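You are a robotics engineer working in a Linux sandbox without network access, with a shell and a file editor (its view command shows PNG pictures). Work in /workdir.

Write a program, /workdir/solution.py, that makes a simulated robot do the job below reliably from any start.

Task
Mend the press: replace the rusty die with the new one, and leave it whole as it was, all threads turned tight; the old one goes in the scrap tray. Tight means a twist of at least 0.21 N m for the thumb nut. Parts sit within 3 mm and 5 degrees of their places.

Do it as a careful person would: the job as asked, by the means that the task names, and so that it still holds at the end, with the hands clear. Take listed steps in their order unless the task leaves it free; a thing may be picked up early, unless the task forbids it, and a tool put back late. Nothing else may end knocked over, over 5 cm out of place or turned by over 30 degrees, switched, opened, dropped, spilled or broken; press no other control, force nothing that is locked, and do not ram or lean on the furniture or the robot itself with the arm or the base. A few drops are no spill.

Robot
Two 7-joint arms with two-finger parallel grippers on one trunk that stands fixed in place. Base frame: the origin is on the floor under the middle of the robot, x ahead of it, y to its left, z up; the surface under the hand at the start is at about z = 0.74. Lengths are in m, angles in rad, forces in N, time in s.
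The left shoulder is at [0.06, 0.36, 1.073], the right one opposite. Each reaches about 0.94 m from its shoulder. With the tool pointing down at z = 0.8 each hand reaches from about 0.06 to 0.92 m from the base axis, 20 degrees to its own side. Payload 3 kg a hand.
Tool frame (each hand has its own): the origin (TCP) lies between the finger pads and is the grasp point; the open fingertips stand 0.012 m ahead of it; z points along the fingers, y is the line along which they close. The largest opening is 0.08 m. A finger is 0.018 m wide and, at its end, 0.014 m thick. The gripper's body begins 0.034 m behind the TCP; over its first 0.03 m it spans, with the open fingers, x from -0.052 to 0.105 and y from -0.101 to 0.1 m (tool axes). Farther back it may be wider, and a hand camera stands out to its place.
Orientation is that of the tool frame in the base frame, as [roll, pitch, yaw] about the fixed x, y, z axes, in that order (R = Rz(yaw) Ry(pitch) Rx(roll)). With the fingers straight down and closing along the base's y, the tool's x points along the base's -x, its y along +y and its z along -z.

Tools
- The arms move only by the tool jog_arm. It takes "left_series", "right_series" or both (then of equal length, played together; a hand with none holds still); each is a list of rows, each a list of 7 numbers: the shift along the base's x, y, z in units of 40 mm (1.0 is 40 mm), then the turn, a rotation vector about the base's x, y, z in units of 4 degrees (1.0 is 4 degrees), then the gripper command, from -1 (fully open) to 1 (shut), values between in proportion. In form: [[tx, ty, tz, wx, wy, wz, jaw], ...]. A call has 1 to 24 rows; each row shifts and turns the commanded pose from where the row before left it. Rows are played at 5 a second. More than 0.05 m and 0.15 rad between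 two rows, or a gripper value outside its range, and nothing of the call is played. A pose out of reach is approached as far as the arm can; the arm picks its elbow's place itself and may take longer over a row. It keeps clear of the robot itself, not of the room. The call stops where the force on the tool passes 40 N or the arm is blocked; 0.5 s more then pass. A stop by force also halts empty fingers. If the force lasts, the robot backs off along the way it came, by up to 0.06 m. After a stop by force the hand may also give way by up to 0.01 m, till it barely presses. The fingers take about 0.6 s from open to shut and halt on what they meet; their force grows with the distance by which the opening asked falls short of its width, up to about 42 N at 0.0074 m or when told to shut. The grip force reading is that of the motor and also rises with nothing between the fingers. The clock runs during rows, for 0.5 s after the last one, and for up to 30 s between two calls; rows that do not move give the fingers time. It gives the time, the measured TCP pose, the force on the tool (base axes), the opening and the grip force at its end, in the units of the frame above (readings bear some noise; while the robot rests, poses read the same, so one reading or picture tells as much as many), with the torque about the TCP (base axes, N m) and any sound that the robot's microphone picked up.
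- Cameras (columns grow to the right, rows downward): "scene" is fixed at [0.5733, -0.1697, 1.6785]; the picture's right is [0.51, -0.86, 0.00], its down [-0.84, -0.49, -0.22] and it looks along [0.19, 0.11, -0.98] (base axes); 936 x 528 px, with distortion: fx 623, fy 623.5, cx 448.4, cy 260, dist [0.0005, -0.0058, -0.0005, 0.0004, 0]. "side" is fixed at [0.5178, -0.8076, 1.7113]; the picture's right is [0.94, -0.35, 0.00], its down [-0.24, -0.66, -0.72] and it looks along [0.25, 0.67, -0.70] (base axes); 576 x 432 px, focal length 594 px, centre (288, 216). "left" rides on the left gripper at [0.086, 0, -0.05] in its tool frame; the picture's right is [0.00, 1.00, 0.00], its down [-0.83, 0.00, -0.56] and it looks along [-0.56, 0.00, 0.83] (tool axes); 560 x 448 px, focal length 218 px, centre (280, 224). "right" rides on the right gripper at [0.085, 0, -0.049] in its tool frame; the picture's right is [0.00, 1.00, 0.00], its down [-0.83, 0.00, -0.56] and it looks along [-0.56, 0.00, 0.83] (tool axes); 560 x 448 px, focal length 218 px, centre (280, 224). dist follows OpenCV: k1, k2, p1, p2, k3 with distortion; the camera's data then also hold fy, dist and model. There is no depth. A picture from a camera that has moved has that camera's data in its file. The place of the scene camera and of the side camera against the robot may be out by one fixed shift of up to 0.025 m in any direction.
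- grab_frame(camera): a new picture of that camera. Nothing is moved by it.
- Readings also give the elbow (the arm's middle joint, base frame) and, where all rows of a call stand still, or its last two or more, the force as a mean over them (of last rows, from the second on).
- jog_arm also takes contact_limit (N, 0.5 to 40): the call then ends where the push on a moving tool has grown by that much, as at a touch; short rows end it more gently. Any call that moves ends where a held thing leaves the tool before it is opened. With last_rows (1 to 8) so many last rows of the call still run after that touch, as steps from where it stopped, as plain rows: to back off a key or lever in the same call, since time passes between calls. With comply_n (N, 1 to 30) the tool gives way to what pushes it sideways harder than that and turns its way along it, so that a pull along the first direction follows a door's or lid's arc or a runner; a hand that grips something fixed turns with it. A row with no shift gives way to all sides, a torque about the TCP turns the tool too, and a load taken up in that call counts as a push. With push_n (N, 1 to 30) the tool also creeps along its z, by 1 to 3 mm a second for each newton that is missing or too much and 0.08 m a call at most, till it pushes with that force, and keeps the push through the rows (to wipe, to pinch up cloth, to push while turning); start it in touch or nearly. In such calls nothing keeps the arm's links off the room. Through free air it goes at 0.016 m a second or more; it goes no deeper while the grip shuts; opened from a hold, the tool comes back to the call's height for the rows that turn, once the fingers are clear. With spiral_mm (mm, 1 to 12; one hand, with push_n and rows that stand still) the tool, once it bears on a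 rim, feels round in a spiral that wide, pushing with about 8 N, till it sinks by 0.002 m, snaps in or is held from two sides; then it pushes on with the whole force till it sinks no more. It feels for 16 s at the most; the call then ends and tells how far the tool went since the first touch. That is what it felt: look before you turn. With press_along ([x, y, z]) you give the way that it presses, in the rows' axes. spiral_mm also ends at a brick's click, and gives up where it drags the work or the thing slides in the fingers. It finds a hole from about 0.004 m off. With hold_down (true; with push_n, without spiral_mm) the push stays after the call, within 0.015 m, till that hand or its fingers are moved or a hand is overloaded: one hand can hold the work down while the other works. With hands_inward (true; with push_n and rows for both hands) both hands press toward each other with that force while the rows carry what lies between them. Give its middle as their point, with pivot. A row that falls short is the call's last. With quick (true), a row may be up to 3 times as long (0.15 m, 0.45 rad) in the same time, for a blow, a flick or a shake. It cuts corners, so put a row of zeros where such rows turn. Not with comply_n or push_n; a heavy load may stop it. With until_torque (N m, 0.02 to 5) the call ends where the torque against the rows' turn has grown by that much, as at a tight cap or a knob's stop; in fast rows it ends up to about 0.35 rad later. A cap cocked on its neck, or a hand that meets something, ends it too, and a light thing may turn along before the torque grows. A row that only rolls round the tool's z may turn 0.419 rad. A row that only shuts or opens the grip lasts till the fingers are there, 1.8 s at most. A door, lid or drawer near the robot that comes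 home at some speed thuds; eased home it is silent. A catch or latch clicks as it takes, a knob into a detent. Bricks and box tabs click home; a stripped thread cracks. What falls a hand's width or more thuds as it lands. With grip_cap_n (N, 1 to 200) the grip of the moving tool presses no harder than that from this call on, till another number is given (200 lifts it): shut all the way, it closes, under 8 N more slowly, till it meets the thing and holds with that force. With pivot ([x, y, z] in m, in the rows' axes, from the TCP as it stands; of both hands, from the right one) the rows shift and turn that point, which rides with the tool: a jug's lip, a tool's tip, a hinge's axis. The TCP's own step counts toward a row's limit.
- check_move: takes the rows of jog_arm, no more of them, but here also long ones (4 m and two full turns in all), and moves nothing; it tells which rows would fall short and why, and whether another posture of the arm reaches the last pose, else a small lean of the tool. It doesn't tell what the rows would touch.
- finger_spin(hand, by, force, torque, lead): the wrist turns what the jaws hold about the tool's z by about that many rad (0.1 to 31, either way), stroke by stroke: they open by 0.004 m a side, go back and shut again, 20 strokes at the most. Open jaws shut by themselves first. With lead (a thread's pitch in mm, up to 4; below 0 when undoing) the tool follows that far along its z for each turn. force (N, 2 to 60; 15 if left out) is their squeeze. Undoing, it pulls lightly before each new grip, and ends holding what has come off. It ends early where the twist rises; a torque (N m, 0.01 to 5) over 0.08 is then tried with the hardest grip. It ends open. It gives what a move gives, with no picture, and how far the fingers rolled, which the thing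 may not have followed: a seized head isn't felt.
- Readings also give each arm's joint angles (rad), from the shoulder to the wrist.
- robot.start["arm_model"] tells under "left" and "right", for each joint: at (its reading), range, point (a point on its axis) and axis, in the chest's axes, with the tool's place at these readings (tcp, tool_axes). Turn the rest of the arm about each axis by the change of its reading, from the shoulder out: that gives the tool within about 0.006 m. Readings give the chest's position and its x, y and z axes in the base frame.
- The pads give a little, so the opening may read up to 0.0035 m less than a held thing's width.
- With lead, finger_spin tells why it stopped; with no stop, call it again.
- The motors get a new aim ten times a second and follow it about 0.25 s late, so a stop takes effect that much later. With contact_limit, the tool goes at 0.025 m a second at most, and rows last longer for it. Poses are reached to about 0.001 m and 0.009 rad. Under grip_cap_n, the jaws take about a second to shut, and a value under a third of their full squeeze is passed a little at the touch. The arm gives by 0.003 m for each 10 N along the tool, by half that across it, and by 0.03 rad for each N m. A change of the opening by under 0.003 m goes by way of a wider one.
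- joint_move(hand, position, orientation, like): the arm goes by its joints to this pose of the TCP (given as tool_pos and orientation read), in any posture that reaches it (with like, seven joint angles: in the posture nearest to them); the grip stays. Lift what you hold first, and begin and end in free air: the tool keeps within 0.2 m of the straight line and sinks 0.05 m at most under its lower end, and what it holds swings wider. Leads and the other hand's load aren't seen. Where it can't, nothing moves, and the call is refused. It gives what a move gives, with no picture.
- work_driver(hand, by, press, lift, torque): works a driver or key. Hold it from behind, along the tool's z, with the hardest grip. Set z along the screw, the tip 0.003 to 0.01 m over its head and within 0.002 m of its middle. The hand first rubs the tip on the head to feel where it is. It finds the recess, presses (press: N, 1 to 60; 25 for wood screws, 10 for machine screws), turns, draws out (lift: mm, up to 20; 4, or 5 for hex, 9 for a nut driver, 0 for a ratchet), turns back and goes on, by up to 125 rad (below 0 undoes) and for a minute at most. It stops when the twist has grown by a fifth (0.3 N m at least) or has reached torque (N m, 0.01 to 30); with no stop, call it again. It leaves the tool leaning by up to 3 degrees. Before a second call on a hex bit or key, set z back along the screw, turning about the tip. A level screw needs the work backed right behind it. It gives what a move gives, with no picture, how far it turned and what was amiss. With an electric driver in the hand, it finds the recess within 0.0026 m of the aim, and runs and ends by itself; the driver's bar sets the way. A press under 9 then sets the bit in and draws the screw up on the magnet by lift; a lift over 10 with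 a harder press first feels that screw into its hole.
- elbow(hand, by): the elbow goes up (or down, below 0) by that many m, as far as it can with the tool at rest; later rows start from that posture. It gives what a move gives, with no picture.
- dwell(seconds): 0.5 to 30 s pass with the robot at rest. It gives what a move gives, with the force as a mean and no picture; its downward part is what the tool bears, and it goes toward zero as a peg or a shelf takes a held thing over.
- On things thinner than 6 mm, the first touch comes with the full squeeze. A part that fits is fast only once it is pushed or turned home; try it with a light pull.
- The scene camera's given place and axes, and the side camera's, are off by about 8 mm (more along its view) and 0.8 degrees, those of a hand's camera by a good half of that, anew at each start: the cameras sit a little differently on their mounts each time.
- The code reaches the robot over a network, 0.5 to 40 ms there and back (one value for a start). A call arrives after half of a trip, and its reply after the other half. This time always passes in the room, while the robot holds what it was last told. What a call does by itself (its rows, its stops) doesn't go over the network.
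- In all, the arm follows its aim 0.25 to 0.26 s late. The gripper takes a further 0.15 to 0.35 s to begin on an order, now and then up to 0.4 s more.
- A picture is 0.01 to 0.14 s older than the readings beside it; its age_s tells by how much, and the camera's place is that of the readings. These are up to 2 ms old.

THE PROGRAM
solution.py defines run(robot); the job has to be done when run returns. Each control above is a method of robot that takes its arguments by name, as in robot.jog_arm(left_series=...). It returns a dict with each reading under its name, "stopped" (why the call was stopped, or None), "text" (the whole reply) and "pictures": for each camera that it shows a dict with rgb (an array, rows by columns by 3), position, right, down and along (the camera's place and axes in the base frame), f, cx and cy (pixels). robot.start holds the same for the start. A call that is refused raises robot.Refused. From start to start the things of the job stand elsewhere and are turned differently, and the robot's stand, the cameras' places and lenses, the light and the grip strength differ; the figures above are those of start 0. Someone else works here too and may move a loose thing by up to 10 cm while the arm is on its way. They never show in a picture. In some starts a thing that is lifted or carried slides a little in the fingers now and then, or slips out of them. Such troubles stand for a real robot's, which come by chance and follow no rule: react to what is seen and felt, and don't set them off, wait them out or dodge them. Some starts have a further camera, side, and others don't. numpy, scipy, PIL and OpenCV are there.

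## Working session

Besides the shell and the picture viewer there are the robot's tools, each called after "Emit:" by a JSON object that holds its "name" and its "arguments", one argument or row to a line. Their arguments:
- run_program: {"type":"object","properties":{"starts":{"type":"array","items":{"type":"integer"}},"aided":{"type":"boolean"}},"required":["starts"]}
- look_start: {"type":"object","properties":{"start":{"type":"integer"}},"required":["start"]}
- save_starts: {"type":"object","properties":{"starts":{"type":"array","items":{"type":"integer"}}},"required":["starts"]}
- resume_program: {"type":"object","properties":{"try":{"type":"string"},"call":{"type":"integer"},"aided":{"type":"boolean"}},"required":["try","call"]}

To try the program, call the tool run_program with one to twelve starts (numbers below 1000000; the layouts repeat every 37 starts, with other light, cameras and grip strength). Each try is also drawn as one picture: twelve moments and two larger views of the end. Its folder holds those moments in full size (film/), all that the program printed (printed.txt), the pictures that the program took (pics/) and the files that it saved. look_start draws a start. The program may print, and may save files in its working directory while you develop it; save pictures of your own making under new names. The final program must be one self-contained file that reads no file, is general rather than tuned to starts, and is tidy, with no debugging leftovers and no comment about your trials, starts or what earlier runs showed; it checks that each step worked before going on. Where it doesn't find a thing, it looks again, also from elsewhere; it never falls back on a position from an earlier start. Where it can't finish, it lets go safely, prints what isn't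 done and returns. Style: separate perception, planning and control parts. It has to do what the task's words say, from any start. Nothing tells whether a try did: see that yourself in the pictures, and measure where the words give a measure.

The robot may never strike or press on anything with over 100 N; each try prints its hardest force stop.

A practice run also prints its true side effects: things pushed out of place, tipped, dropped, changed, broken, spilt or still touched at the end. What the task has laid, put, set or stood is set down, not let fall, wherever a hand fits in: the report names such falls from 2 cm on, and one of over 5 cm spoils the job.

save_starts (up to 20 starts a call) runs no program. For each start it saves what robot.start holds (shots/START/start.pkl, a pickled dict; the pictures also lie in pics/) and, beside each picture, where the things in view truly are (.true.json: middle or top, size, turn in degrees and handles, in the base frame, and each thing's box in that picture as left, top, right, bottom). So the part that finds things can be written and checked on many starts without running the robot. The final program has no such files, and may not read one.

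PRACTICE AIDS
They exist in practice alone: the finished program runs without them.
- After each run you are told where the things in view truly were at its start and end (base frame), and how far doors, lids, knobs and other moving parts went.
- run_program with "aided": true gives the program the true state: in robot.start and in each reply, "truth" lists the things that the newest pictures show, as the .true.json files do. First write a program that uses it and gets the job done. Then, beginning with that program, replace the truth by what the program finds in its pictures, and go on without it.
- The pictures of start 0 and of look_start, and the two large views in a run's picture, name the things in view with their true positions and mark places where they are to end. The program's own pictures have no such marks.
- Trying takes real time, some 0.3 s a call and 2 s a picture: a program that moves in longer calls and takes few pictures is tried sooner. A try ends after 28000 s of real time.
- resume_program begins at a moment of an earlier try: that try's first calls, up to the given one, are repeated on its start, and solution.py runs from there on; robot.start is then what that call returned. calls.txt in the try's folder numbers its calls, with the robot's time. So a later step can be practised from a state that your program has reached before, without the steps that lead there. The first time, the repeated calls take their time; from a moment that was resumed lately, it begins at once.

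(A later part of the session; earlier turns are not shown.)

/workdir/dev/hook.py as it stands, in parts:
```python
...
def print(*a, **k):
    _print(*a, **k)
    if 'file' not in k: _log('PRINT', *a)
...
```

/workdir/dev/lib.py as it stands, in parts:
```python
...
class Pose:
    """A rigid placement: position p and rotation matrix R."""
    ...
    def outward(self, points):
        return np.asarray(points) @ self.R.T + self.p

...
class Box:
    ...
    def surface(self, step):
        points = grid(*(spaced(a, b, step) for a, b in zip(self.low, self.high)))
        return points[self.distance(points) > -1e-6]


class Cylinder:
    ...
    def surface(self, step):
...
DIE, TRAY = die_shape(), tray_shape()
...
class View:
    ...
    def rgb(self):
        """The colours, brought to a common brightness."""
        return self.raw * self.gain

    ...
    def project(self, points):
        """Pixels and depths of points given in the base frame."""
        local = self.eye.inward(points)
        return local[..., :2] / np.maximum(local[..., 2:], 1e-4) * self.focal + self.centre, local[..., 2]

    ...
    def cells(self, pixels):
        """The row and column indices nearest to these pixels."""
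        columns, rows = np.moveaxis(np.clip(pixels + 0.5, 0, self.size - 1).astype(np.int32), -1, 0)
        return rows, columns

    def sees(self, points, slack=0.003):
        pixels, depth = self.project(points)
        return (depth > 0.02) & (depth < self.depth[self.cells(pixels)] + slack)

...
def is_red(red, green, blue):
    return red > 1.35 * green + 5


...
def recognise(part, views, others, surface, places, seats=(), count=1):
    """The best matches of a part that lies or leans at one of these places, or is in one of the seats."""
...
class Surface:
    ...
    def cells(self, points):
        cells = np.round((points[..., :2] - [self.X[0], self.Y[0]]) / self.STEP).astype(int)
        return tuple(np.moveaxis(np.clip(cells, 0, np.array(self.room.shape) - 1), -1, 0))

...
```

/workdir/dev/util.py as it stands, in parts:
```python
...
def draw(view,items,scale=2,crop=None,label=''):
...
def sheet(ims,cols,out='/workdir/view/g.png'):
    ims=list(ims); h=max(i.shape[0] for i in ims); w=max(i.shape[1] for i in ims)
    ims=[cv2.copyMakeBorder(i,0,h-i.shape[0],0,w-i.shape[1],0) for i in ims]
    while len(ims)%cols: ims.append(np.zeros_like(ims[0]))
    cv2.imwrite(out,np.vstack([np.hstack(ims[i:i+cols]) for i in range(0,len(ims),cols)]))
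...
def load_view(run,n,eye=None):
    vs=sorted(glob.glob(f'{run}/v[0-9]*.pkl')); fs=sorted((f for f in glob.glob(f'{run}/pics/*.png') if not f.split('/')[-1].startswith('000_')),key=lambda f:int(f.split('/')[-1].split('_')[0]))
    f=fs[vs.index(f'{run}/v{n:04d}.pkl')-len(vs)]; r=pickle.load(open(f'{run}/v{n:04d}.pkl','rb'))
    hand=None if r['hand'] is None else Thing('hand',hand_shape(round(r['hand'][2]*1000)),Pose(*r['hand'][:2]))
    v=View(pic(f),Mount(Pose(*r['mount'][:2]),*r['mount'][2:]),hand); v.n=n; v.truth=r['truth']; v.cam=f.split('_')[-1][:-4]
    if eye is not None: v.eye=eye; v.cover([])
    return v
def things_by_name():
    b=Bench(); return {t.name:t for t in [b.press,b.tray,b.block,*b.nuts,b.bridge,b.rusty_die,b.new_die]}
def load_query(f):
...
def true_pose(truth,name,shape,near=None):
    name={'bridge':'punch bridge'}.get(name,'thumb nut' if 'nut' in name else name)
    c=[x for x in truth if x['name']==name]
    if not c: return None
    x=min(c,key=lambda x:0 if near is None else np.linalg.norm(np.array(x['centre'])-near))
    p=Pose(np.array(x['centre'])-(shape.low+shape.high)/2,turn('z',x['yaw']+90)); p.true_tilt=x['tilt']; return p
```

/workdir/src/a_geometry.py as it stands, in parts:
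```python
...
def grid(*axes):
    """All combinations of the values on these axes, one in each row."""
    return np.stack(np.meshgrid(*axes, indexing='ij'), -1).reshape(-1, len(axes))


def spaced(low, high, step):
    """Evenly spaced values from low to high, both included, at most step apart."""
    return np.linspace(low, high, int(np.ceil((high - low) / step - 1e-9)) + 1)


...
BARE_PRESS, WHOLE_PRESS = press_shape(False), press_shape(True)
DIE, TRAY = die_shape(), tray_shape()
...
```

```bash
cd /workdir && cat dev/hook.py; cat dev/util.py; cat dev/evalq.py; cat dev/t15.py; cat dev/sum.sh dev/lg.sh build.sh
```

```text
# ---------------------------------------------------------------- development logging (not shipped)
import time as _time, pickle as _pickle, traceback as _tb, os as _os
np.set_printoptions(precision=4, suppress=True, linewidth=170)
_S = dict(n=0, truth={}, body=None, dump=0, all=[])
_LOG = open('log.txt', 'w', buffering=1)
def _log(*a):
    b = _S['body']; print('[%d %.0fs]' % (_S['n'], b.readings['t'] if b else 0), *a, file=_LOG)
_print = print
def print(*a, **k):
    _print(*a, **k)
    if 'file' not in k: _log('PRINT', *a)
def _note(r):
    t = r.get('truth')
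    if t is not None and r.get('pictures'):
        _S['all'] = t['things'] if isinstance(t, dict) else t
class _Proxy:
    def __init__(s, r): s._r = r; s.start = r.start; s.Refused = r.Refused; _note(r.start)
    def __getattr__(s, name):
        def call(**k):
            r = getattr(s._r, name)(**k); _S['n'] += 1; _note(r)
            ex = [l for l in r['text'].split('\n') if l and not l.startswith(('left_', 'right_', 'chest', 't:', 'right joints', 'left joints'))]
            if name != 'grab_frame':
                side = 'left' if 'left_series' in k else k.get('hand', 'right')
                opts = {a: b for a, b in k.items() if 'series' not in a}
                _print('[%d %.1f]' % (_S['n'], r['t']), name, side[0], len(k.get(side + '_series', [])), opts or '', r[side + '_tool_pos'], r[side + '_ft_force'], r[side + '_ft_torque'], r[side + '_opening'], r[side + '_finger_force'], 'q', ' '.join('%.1f' % q for q in r[side + '_joint angles']), ' | '.join(ex)[:330], file=_CALLS)
                if (r['stopped'] and 'contact_limit' not in k and 'until_torque' not in k) or any(w in r['text'] for w in ('out of reach', 'thud', 'crack', 'left the')): _log('  NOTE', name, opts, ' | '.join(ex)[:260])
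            return r
        return call
_CALLS = open('moves.txt', 'w', buffering=1)
def _err(thing, pose):
    name = {'bridge': 'punch bridge'}.get(thing.name, 'thumb nut' if 'nut' in thing.name else thing.name)
    c = [x for x in _S['all'] if x['name'] == name]
    if pose is None: return 'none'
    mid = pose.outward((thing.shape.low + thing.shape.high) / 2)
    s = '%s yaw %.1f tilt %.1f' % (mid, pose.yaw, pose.tilt)
    if not c: return s
    x = min(c, key=lambda x: np.linalg.norm(mid - x['centre']))
    return s + ' ERR %s yaw %.1f (true tilt %s)' % (((mid - x['centre']) * 1000).round(1), wrapped(pose.yaw - x['yaw'] - 90, 180) if 'nut' not in name else 0, x['tilt'])
def _wrap(owner, name, show, dump=False):
    space = globals() if owner is None else None
    f = space[name] if space else getattr(owner, name)
    def g(*a, **k):
        t = _time.time(); r = f(*a, **k)
        _log(name, show(r, *a, **k), '(%.1fs)' % (_time.time() - t) if _time.time() - t > 0.5 and owner is None else '')
        return r
    if space: space[name] = g
    else: setattr(owner, name, g)
_vi = View.__init__
def _view_init(s, picture, mount, hand=None):
    _vi(s, picture, mount, hand); s.n = _S['n']
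    rec = dict(n=s.n, mount=(mount.own.p, mount.own.R, mount.carrier), hand=None if hand is None else (hand.pose.p, hand.pose.R, hand.shape.solids[3].low[1] * 2), truth=_S['all'])
    _pickle.dump(rec, open('v%04d.pkl' % s.n, 'wb'))
View.__init__ = _view_init
def _dump(kind, part, views, others, **extra):
    _S['dump'] += 1
    _pickle.dump(dict(kind=kind, part=part.name, views=[(v.n, v.eye.p, v.eye.R) for v in views], others=[(t.name, t.pose.p, t.pose.R) for t in others], truth=_S['all'], **extra), open('q%04d_%s.pkl' % (_S['n'], kind), 'wb'))
    return ''
_wrap(None, 'recognise', lambda r, part, views, others, surface, places, seats=(), count=1: _dump('rec', part, views, others, level=surface.level, places=places.astype('f4'), seats=[(s.p, s.R) for s in seats], count=count) + '%s %s ' % (part.name, [v.n for v in views]) + ' ; '.join('%.2f/%.2f %s' % (m.score, m.rival, _err(part, m.pose)) for m in r))
_wrap(None, 'find_held', lambda r, part, view, held: _dump('held', part, [view], [], held=(held.p, held.R)) + '%s %.2f d %s ang %.1f %s' % (part.name, r.score, ((r.pose.p - held.p) * 1000).round(1), part.gap(r.pose, held)[1], _err(part, view.hand.pose @ r.pose)))
_wrap(None, 'calibrate', lambda r, sightings, press: 'n %d press %s yaw %.2f misfit %.2f ' % (len(sightings), r[0].p, r[0].yaw, r[2]) + ' '.join('%s %s %s %s' % (c, (m.own.p * 1000).round(1), Rotation.from_matrix(m.own.R).as_rotvec(True).round(1), (m.carrier * 1000).round(1)) for c, m in r[1].items()))
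_wrap(None, 'find_level', lambda r, shape, views, places, *a, **k: '%s %s n %d %.2f %s %.1f' % ({WHOLE_PRESS: 'press', TRAY: 'tray', BLOCK: 'block'}[shape], [v.n for v in views], len(places), r.score, r.pose.p, r.pose.yaw))
_wrap(None, 'best_any_grasp', lambda r, part, reaches, obstacles, tried: None if r is None else '%s %s w %.3f att %s room %.4f spare %.3f' % (part.name, r.reach.side, r.grip.width, r.reach.attitude(part.pose @ r.tool).round(), r.room(part.pose, obstacles), r.reach.spare(part.pose @ r.tool)))
_wrap(None, 'dragging', lambda r, part, *a: None if r is None else '%s %s %s att %s by %s' % (part.name, r[0].side, r[1].p, r[0].attitude(r[1]).round(), r[2].p - r[1].p))
_wrap(None, 'best_placing', lambda r, part, held, tools, reach, *a: None if r is None else '%s %s att %s tilt %.0f yaw %.0f' % (part.name, r.p, Reach('left').attitude(r).round(), (r @ held).tilt, (r @ held).yaw))
_cf = Lookout.confirm
def _confirm(s, arm, part):
    global rated
    _ag, before = rated, part.pose
    def ag(shape, pose, views):
        m = _ag(shape, pose, views); d, a = part.gap(pose, before)
        _dump('confirm', part, views, s.bench.things(part), pose=(before.p, before.R), level=s.bench.level)
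        _log('confirm', part.name, '%.2f gap %.1f mm %.1f deg' % (m.score, d * 1000, a), _err(part, pose)); return m
    rated = ag
    try: return _cf(s, arm, part)
    finally: rated = _ag
Lookout.confirm = _confirm
_ach = Job.achieve
def _achieve(s, stage):
    _log('=====', getattr(stage, 'func', stage).__name__, [a.name for a in getattr(stage, 'args', [])], 'real %.0f' % (_time.time() - _S['t0']))
    _pickle.dump(_state(s), open('state%04d.pkl' % _S['n'], 'wb'))
    return _ach(s, stage)
Job.achieve = _achieve
def _state(job):
    b = job.bench
    return dict(mounts={c: (m.own.p, m.own.R, m.carrier) for c, m in job.crew.body.mounts.items()}, level=b.level, surface=None if b.surface is None else b.surface.__dict__,
                things={t.name: (t.pose.p, t.pose.R, getattr(t, 'sure', None)) for t in b.things()}, asked={k: a.asked for k, a in job.crew.arms.items()})
def _restore(job, st):
    b = job.bench; b.level = st['level']; job.crew.body.mounts.update({c: Mount(Pose(*m[:2]), *m[2:]) for c, m in st['mounts'].items()})
    b.surface = Surface.__new__(Surface); b.surface.__dict__.update(st['surface']); b.surface.level = b.level; b.surface.__dict__.setdefault('plain', b.surface.open); b.surface.__dict__.setdefault('inland', ndimage.distance_transform_edt(np.cumsum(b.surface.open, 0) > 0) * 0.005 + 0.015)
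    for t in [b.press, b.tray, b.block, *b.nuts, b.bridge, b.rusty_die, b.new_die]:
        if t.name in st['things']: p, R, t.sure = st['things'][t.name]; t.pose = Pose(p, R)
    for k, a in job.crew.arms.items(): a.asked = st['asked'][k]
def run(robot):
    _S['t0'] = _time.time()
    job = Job(_Proxy(robot)); _S['body'] = job.crew.body
    if RESUME: _restore(job, _pickle.load(open(RESUME, 'rb')))
    if STAGES:
        st = job.stages(); job.stages = lambda: [st[i] for i in STAGES]
    try: (EXPERIMENT or Job.run)(job)
    except Exception: _log(_tb.format_exc()); _print(_tb.format_exc()[-700:])
    _log('END real %.0f' % (_time.time() - _S['t0']))
RESUME = STAGES = EXPERIMENT = None
STRESS = 0; ONLY = None
_play, _take = Arm.play, Arm.take
_D = dict(rng=None, left=None, done=[])
def _stress_take(s, part, grip, pose):
    _take(s, part, grip, pose)
    if _D['rng'] is None: _D['rng'] = np.random.default_rng(int(abs(s.tool.p[0]) * 1e7))
    _D['left'] = int(_D['rng'].integers(3, 14)) if _D['rng'].random() < STRESS and (ONLY in part.name if ONLY else part.name not in _D['done']) and len(_D['done']) < (4 if ONLY else 3) else None
def _stress_play(s, rows, **options):
    if s.part and _D['left'] is not None and not options:
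        k = _D['left']
        if k < len(rows) - 3:
            _D['left'] = None; _D['done'].append(s.part.name); _log('STRESS drop', s.part.name)
            rows = rows[:k + 3]; wide = 1 - (s.width + 0.02) / 0.04
            rows = [r[:6] + [wide] if i >= k else r for i, r in enumerate(rows)] + [[0.0] * 6 + [wide], s.row(), s.row(), s.row(), s.row(), s.row()]
        else: _D['left'] = max(0, k - len(rows))
    return _play(s, rows, **options)
Arm.play, Arm.take = _stress_play, _stress_take
import json,glob,pickle,time,cv2,numpy as np,sys
sys.path.insert(0,'/workdir/dev')
np.set_printoptions(precision=4,suppress=True,linewidth=170)
def pic(f):
    j=json.load(open(f[:-4]+'.json')); j['rgb']=cv2.imread(f)[...,::-1]; return j
def draw(view,items,scale=2,crop=None,label=''):
    im=np.clip(view.rgb[...,::-1],0,255).astype(np.uint8); im=cv2.resize(im,None,fx=scale,fy=scale,interpolation=cv2.INTER_CUBIC)
    cols=[(0,0,255),(255,0,0),(0,200,0),(255,0,255),(0,255,255),(255,255,0)]
    cen=None
    for k,(shape,pose) in enumerate(items):
        px=view.outline(shape,pose,True)[1]
        if cen is None: cen=(view.project(pose.outward((shape.low+shape.high)/2))[0]*scale).astype(int)
        for p in px: cv2.circle(im,(int(((p[0]+.5)*scale-.5)*16),int(((p[1]+.5)*scale-.5)*16)),16,cols[k%6],-1,cv2.LINE_AA,4)
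    if crop:
        im=cv2.copyMakeBorder(im,crop,crop,crop,crop,0); cen=np.clip(cen,0,np.array(im.shape[1::-1])-2*crop); im=im[cen[1]+crop//2:cen[1]+crop//2+crop,cen[0]+crop//2:cen[0]+crop//2+crop].copy()
    cv2.putText(im,label,(4,16),0,0.5,(0,255,255),2)
    return im
def sheet(ims,cols,out='/workdir/view/g.png'):
    ims=list(ims); h=max(i.shape[0] for i in ims); w=max(i.shape[1] for i in ims)
    ims=[cv2.copyMakeBorder(i,0,h-i.shape[0],0,w-i.shape[1],0) for i in ims]
    while len(ims)%cols: ims.append(np.zeros_like(ims[0]))
    cv2.imwrite(out,np.vstack([np.hstack(ims[i:i+cols]) for i in range(0,len(ims),cols)]))
import lib
from lib import *
def load_view(run,n,eye=None):
    vs=sorted(glob.glob(f'{run}/v[0-9]*.pkl')); fs=sorted((f for f in glob.glob(f'{run}/pics/*.png') if not f.split('/')[-1].startswith('000_')),key=lambda f:int(f.split('/')[-1].split('_')[0]))
    f=fs[vs.index(f'{run}/v{n:04d}.pkl')-len(vs)]; r=pickle.load(open(f'{run}/v{n:04d}.pkl','rb'))
    hand=None if r['hand'] is None else Thing('hand',hand_shape(round(r['hand'][2]*1000)),Pose(*r['hand'][:2]))
    v=View(pic(f),Mount(Pose(*r['mount'][:2]),*r['mount'][2:]),hand); v.n=n; v.truth=r['truth']; v.cam=f.split('_')[-1][:-4]
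    if eye is not None: v.eye=eye; v.cover([])
    return v
def things_by_name():
    b=Bench(); return {t.name:t for t in [b.press,b.tray,b.block,*b.nuts,b.bridge,b.rusty_die,b.new_die]}
def load_query(f):
    q=pickle.load(open(f,'rb')); run=f.rsplit('/',1)[0]; T=things_by_name()
    q['views']=[load_view(run,n,Pose(p,R)) for n,p,R in q['views']]; q['part']=T[q['part']]
    for n,p,R in q['others']: T[n].pose=Pose(p,R)
    q['others']=[T[n] for n,_,_ in q['others']]
    if q['kind']=='rec':
        st=pickle.load(open(sorted(glob.glob(run+'/state*.pkl'))[-1],'rb')); S=q['surface']=Surface.__new__(Surface); S.__dict__.update(st['surface'])
        if not hasattr(S,'level'): S.level=st['level']; S.plain=ndimage.binary_erosion(S.open,iterations=4); S.open=ndimage.binary_erosion(S.open,iterations=1)
    return q
def true_pose(truth,name,shape,near=None):
    name={'bridge':'punch bridge'}.get(name,'thumb nut' if 'nut' in name else name)
    c=[x for x in truth if x['name']==name]
    if not c: return None
    x=min(c,key=lambda x:0 if near is None else np.linalg.norm(np.array(x['centre'])-near))
    p=Pose(np.array(x['centre'])-(shape.low+shape.high)/2,turn('z',x['yaw']+90)); p.true_tilt=x['tilt']; return p
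from util import *
import multiprocessing as mp, os
cv2.setNumThreads(1)
def truth_of(q,near):
    n=q['part'].name; n={'bridge':'punch bridge'}.get(n,'thumb nut' if 'nut' in n else n)
    c=[x for x in q['truth'] if x['name']==n]
    return min(c,key=lambda x:np.linalg.norm(np.array(x['centre'])-near)) if c else None
def one(f):
    q=load_query(f); part=q['part']; vs=q['views']; t=time.time()
    if f.endswith('rec.pkl'):
        r=recognise(part,vs,q['others'],q['surface'],q['places'].astype(float),[Pose(*s) for s in q['seats']],min(q['count'],2)); near=q['places'].mean(0)
    elif f.endswith('held.pkl'):
        held=Pose(*q['held']); m=find_held(part,vs[0],held); r=[Match(vs[0].hand.pose@m.pose,m.score)]; near=r[0].pose.p
    else:
        vs[0].cover(q['others']); r=[rated(part.shape,refine(part.shape,Pose(*q['pose']),vs,ON_A_PLANE),vs)]; near=r[0].pose.p
    s='%-28s %-9s %d'%(f[5:-4].replace('_start','/'),part.name[-9:],len(vs))
    if not r: x=truth_of(q,near); return s+' NONE true %s'%(x and (x['centre'],x['tilt']),)
    m=r[0]; mid=m.pose.outward((part.shape.low+part.shape.high)/2); x=truth_of(q,mid)
    if x is None: return s+' %.2f NOTRUTH %s'%(m.score,mid)
    e=(mid-x['centre'])*1000; bad=np.linalg.norm(e)>3.5 or abs(m.pose.tilt-x['tilt'])>5
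    return s+' %.2f/%.2f err %s tilt %.0f/%s %s %.1fs %s'%(m.score,m.rival,e.round(1),m.pose.tilt,x['tilt'],[round(float(k.score),2) for k in r[1:]] or '',time.time()-t,'BAD' if bad else '')
if __name__=='__main__':
    with mp.Pool(2) as p:
        for s in p.imap(one,sys.argv[1:]): print(s,flush=True)
from util import *
ims=[]
for f in sys.argv[1:]:
    q=load_query(f); part=q['part']; vs=q['views']
    r=recognise(part,vs,q['others'],q['surface'],q['places'].astype(float),[Pose(*s) for s in q['seats']],1)
    for v in vs[:3]:
        ims.append(draw(v,[(part.shape,r[0].pose)]+[(t.shape,t.pose) for t in q['others'] if t.name=='scrap tray'],scale=3,crop=400,label='%s %.2f'%(f[-13:-8],r[0].score)))
sheet(ims,4)
#!/bin/bash
# one line per try: outcome and troubles
for r in /workdir/runs/$1_start*; do echo "${r##*/} $(grep -c . $r/calls.txt) $(grep 'PRINT\|STRESS\|Error\|stops so far.*passed its' $r/log.txt | sed 's/PRINT //; s/Trouble: //; s/ out of the fingers//; s/the //g; s/ [0-9]*s\]/]/; s/Done: .*/DONE/; s/Not done.*//; s/  NOTE.*/FORCE/' | tr '\n' ' ' | cut -c1-${2:-700})"; done
#!/bin/bash
# lg.sh RUN [from] [to] : compact log
grep -v 'find_level' /workdir/runs/$1/log.txt | awk -F'[][ ]' -v a=${2:-0} -v b=${3:-99999} '$2>=a && $2<=b' | sed -e 's/ yaw 0.0 (true tilt 0)//; s/(true tilt/(tt/; s/the commanded pose.*//; s/ thumb nut/ nut/g; s/  */ /g; s/\[ /[/g' | cut -c1-${W:-190}
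#!/bin/bash
# build.sh final | dev [extra python lines]
cd /workdir
cat src/[a-f]_*.py > dev/lib.py
if [ "$1" = final ]; then cp dev/lib.py solution.py; else cat dev/lib.py dev/hook.py > solution.py; echo "$2" >> solution.py; fi
python3 -m py_compile solution.py && wc -l dev/lib.py
```

```bash
cd /workdir && cat > dev/t20.py <<'EOF'
from util import *
import lib
ims=[]
for f in sys.argv[1:]:
    q=load_query(f); part=q['part']; vs=q['views']
    old=lib.looks_rusty; lib.looks_rusty=lambda *a: part.rusty
    r=recognise(part,vs,q['others'],q['surface'],q['places'].astype(float),[Pose(*s) for s in q['seats']],2)
    lib.looks_rusty=old
    for m in r:
        pts=m.pose.outward(0.8*DIE.surface(0.006))
        print(f,part.name,'%.2f'%m.score,m.pose.p,'rusty?',old(DIE,m.pose,vs))
        for v in vs:
            c=v.rgb[v.cells(v.project(pts[v.sees(pts,0.0)])[0])]
            if len(c): print('   ',v.cam,len(c),'median',np.median(c,0).round(),'share %.2f'%is_red(*c.T).mean(),'image median',np.median(v.rgb.reshape(-1,3),0).round())
    for v in vs[:2]:
        ims.append(draw(v,[(part.shape,r[0].pose)],scale=2,crop=400,label='%s %.2f'%(f[-13:-8],r[0].score)))
sheet(ims,4)
EOF
OMP_NUM_THREADS=1 python3 dev/t20.py runs/034_start139/q0204_rec.pkl runs/034_start139/q0212_rec.pkl runs/034_start142/q0264_rec.pkl runs/034_start142/q0287_rec.pkl
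```

```text
runs/034_start139/q0204_rec.pkl rusty die 0.60 [0.6319 0.0538 0.7533] rusty? False
    left 276 median [80. 59. 44.] share 0.13 image median [136. 146. 121.]
    left 276 median [66. 46. 30.] share 0.26 image median [134. 143. 121.]
    left 276 median [76. 56. 42.] share 0.13 image median [138. 147. 124.]
runs/034_start139/q0204_rec.pkl rusty die 0.28 [0.7247 0.0011 0.7648] rusty? False
    left 276 median [88. 99. 88.] share 0.00 image median [136. 146. 121.]
    left 276 median [108. 120. 109.] share 0.00 image median [134. 143. 121.]
    left 265 median [76. 87. 76.] share 0.00 image median [138. 147. 124.]
runs/034_start139/q0212_rec.pkl rusty die 0.69 [0.632  0.0542 0.7533] rusty? False
    left 276 median [85. 62. 46.] share 0.05 image median [139. 149. 127.]
    right 276 median [86. 59. 44.] share 0.62 image median [142. 146. 125.]
    scene 276 median [79. 58. 44.] share 0.40 image median [142. 149. 126.]
runs/034_start139/q0212_rec.pkl rusty die 0.38 [ 0.9925 -0.4485  0.7533] rusty? False
    right 58 median [87. 91. 83.] share 0.00 image median [142. 146. 125.]
    scene 227 median [85. 92. 83.] share 0.00 image median [142. 149. 126.]
runs/034_start142/q0264_rec.pkl rusty die 0.55 [ 0.6566 -0.092   0.7534] rusty? False
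    right 276 median [88. 62. 42.] share 0.36 image median [135. 147. 126.]
    right 276 median [72. 55. 39.] share 0.21 image median [134. 146. 124.]
runs/034_start142/q0264_rec.pkl rusty die 0.25 [ 0.7648 -0.1029  0.7754] rusty? False
    right 114 median [133. 149. 135.] share 0.00 image median [135. 147. 126.]
    right 267 median [158. 172. 148.] share 0.00 image median [134. 146. 124.]
runs/034_start142/q0287_rec.pkl rusty die 0.54 [ 0.6568 -0.0921  0.7534] rusty? False
    right 276 median [89. 63. 43.] share 0.40 image median [135. 147. 125.]
    right 276 median [73. 54. 38.] share 0.27 image median [135. 147. 125.]
runs/034_start142/q0287_rec.pkl rusty die 0.27 [ 0.777  -0.0997  0.7754] rusty? False
    right 200 median [134. 149. 133.] share 0.00 image median [135. 147. 125.]
    right 235 median [157. 171. 147.] share 0.00 image median [135. 147. 125.]
```

```bash
cd /workdir && dev/lg.sh 034_start139 150 240; echo; dev/lg.sh 034_start142 230 320
```

```text
[154 330s] recognise left nut [150, 152, 154] 0.40/0.36 [1.0188 -0.5038 0.7506] yaw -8.2 tilt 41.9 ERR [303.8 -351.8 3.6] (9.3s)
[160 338s] recognise left nut [156, 158, 160] 0.46/0.43 [1.0229 -0.4981 0.7521] yaw -136.0 tilt 139.5 ERR [307.9 -346.1 5.1] (4.9s)
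[160 338s] ===== take_off ['bridge'] real 444
[169 355s] best_placing bridge [0.7079 -0.3001 0.777 ] att [0. 0. -270.] tilt 0 yaw 0 
[171 360s] find_held bridge 0.58 d [-0. -0.8 -0.5] ang 0.0 [0.71 -0.2991 0.8046] yaw -0.2 tilt 0.4 ERR [0. -0.1 0.6] yaw -0.2 (tt 0) (1.4s)
[175 365s] ===== scrap [] real 469
[182 375s] best_placing None 
[182 375s] best_placing None 
[182 375s] best_placing rusty die [0.6779 -0.024 0.765 ] att [0. -0. 90.] tilt 0 yaw -0 
[184 377s] find_held rusty die 0.60 d [0. -0.8 -1. ] ang 0.0 [0.6791 -0.0195 0.7854] yaw -0.1 tilt 0.1 ERR [0.1 -0.5 0.4] yaw -0.1 (tt 0) 
[191 391s] confirm rusty die 0.00 gap 1.3 mm 2.3 deg [0.6787 -0.0193 0.7533] yaw 2.2 tilt 0.0 ERR [46.7 -73.3 0.3] yaw 2.2 (tt 0)
[191 391s] PRINT Trouble: the rusty die is not where it was.
[197 404s] recognise rusty die [195, 197] 0.66/0.45 [0.6319 0.0544 0.7533] yaw -0.1 tilt 0.0 ERR [-0.1 0.4 0.3] yaw -0.1 (tt 0) (23.1s)
[204 424s] recognise rusty die [200, 202, 204] (8.3s)
[212 444s] recognise rusty die [206, 209, 211] (21.9s)
[220 473s] recognise rusty die [214, 217, 219] (30.5s)
[228 499s] recognise rusty die [222, 225, 227] 0.41/0.71 [0.6314 0.0598 0.7598] yaw 0.1 tilt 90.0 ERR [-0.6 5.8 6.8] yaw 0.1 (tt 0) (17.5s)
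[232 520s] recognise rusty die [230, 232] (4.9s)
[232 520s] PRINT Stopped: the rusty die is not to be seen. Not done: put the rusty die in the scrap tray; fit the new die; put the bridge back; screw the right nut on tight; screw the left n
[233 529s] END real 698

[231 508s] confirm rusty die 0.61 gap 0.9 mm 0.1 deg [0.6782 -0.1012 0.7539] yaw -39.8 tilt 0.0 ERR [0.2 -0.2 0.9] yaw 0.2 (tt 0)
[236 515s] best_placing rusty die [0.8288 0.1589 0.7705] att [-0. 0. -110.] tilt 0 yaw -20 
[237 515s] NOTE jog_arm {} stopped in row 7 (left hand): the held thing left the tool; 
[238 518s] PRINT Trouble: the rusty die slipped out of the fingers.
[245 533s] recognise rusty die [243, 245] 0.28/0.22 [0.8646 0.0942 0.7579] yaw 5.7 tilt 0.0 ERR [208.6 186.2 4.9] yaw -88.3 (tt 90) (4.9s)
[252 553s] recognise rusty die [248, 250, 252] (14.5s)
[260 578s] recognise rusty die [254, 257, 259] 0.64/0.62 [0.6558 -0.092 0.7534] yaw 93.8 tilt 90.0 ERR [-0.2 -0. 0.4] yaw -0.2 (tt 90) ; 0.35/0.34 [0.7919 0.0825 0.7579] yaw -89.6 tilt 0.0 E
[264 600s] recognise rusty die [262, 264] (8.4s)
[269 615s] recognise rusty die [267, 269] 0.29/0.27 [0.8023 0.0868 0.7574] yaw -90.6 tilt 90.0 ERR [146.3 178.8 4.4] yaw -4.6 (tt 90) (5.7s)
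[275 628s] recognise rusty die [271, 273, 275] 0.13/0.15 [0.7702 0.1833 0.7588] yaw -1.2 tilt 21.0 ERR [114.2 275.3 5.8] yaw 84.8 (tt 90) (8.2s)
[283 649s] recognise rusty die [277, 280, 282] 0.67/0.63 [0.6559 -0.0919 0.7534] yaw 93.5 tilt 90.0 ERR [-0.1 0.1 0.4] yaw -0.5 (tt 90) ; 0.24/0.23 [0.7957 0.0828 0.7579] yaw 127.4 tilt 180.
[287 672s] recognise rusty die [285, 287] 0.33/0.45 [0.6565 -0.094 0.7554] yaw 94.2 tilt 99.6 ERR [0.5 -2. 2.4] yaw 0.2 (tt 90) (8.5s)
[293 683s] recognise rusty die [289, 291, 293] (9.5s)
[298 701s] recognise rusty die [296, 298] 0.13/0.12 [0.7883 0.0949 0.7644] yaw -45.6 tilt 90.0 ERR [132.3 186.9 11.4] yaw 40.4 (tt 90) (5.3s)
[306 716s] recognise rusty die [300, 303, 305] 0.61/0.59 [0.6559 -0.0922 0.7534] yaw -86.4 tilt 90.0 ERR [-0.1 -0.2 0.4] yaw -0.4 (tt 90) (13.8s)
[310 736s] recognise rusty die [308, 310] (4.3s)
[310 736s] PRINT Stopped: the rusty die is not to be seen. Not done: put the rusty die in the scrap tray; fit the new die; put the bridge back; screw the right nut on tight; screw the left n
[311 744s] END real 843
```

```bash
cd /workdir && cat > dev/t21.py <<'EOF'
from util import *
import multiprocessing as mp, os
cv2.setNumThreads(1)
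def one(run):
    out=[]
    ns=[int(f[-8:-4]) for f in sorted(glob.glob(run+'/v[0-9]*.pkl'))]
    for n in ns[::2]:
        try: v=load_view(run,n)
        except Exception as e: continue
        med=np.median(v.rgb[::3,::3].reshape(-1,3),0)
        T=things_by_name()
        press=true_pose(v.truth,'press',WHOLE_PRESS) if v.truth else None
        for name,shape in (('rusty die',DIE),('new die',DIE),('scrap tray',TRAY)):
            c=[x for x in v.truth if x['name']==name]
            if not c: continue
            p=true_pose(v.truth,name,shape)
            if p.true_tilt>3 or abs(p.p[0]-0.768)<0.02 and abs(p.p[2]-0.7655)<0.004: continue
            if name!='scrap tray' and p.p[2]>0.76: continue
            pts=p.outward(0.8*DIE.surface(0.006)) if shape is DIE else p.outward(grid(spaced(-.04,.04,.01),spaced(-.06,.06,.01),[0.004]))
            ok=v.sees(pts,0.0)
            if ok.mean()<0.9: continue
            col=v.rgb[v.cells(v.project(pts[ok])[0])]
            out.append((run,n,v.cam,name,np.median(col,0),med,float(np.linalg.norm(p.p-v.eye.p))))
    return out
if __name__=='__main__':
    runs=[r for r in sorted(glob.glob('runs/0[23]*_start*')) if glob.glob(r+'/v0*.pkl')]
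    print(len(runs))
    with mp.Pool(2) as p: res=sum(p.map(one,runs),[])
    pickle.dump(res,open('ev/colours.pkl','wb'))
    print(len(res))
EOF
time OMP_NUM_THREADS=1 python3 dev/t21.py
```

```text
80
1502
real	0m48.323s
user	1m21.140s
sys	0m1.808s
```

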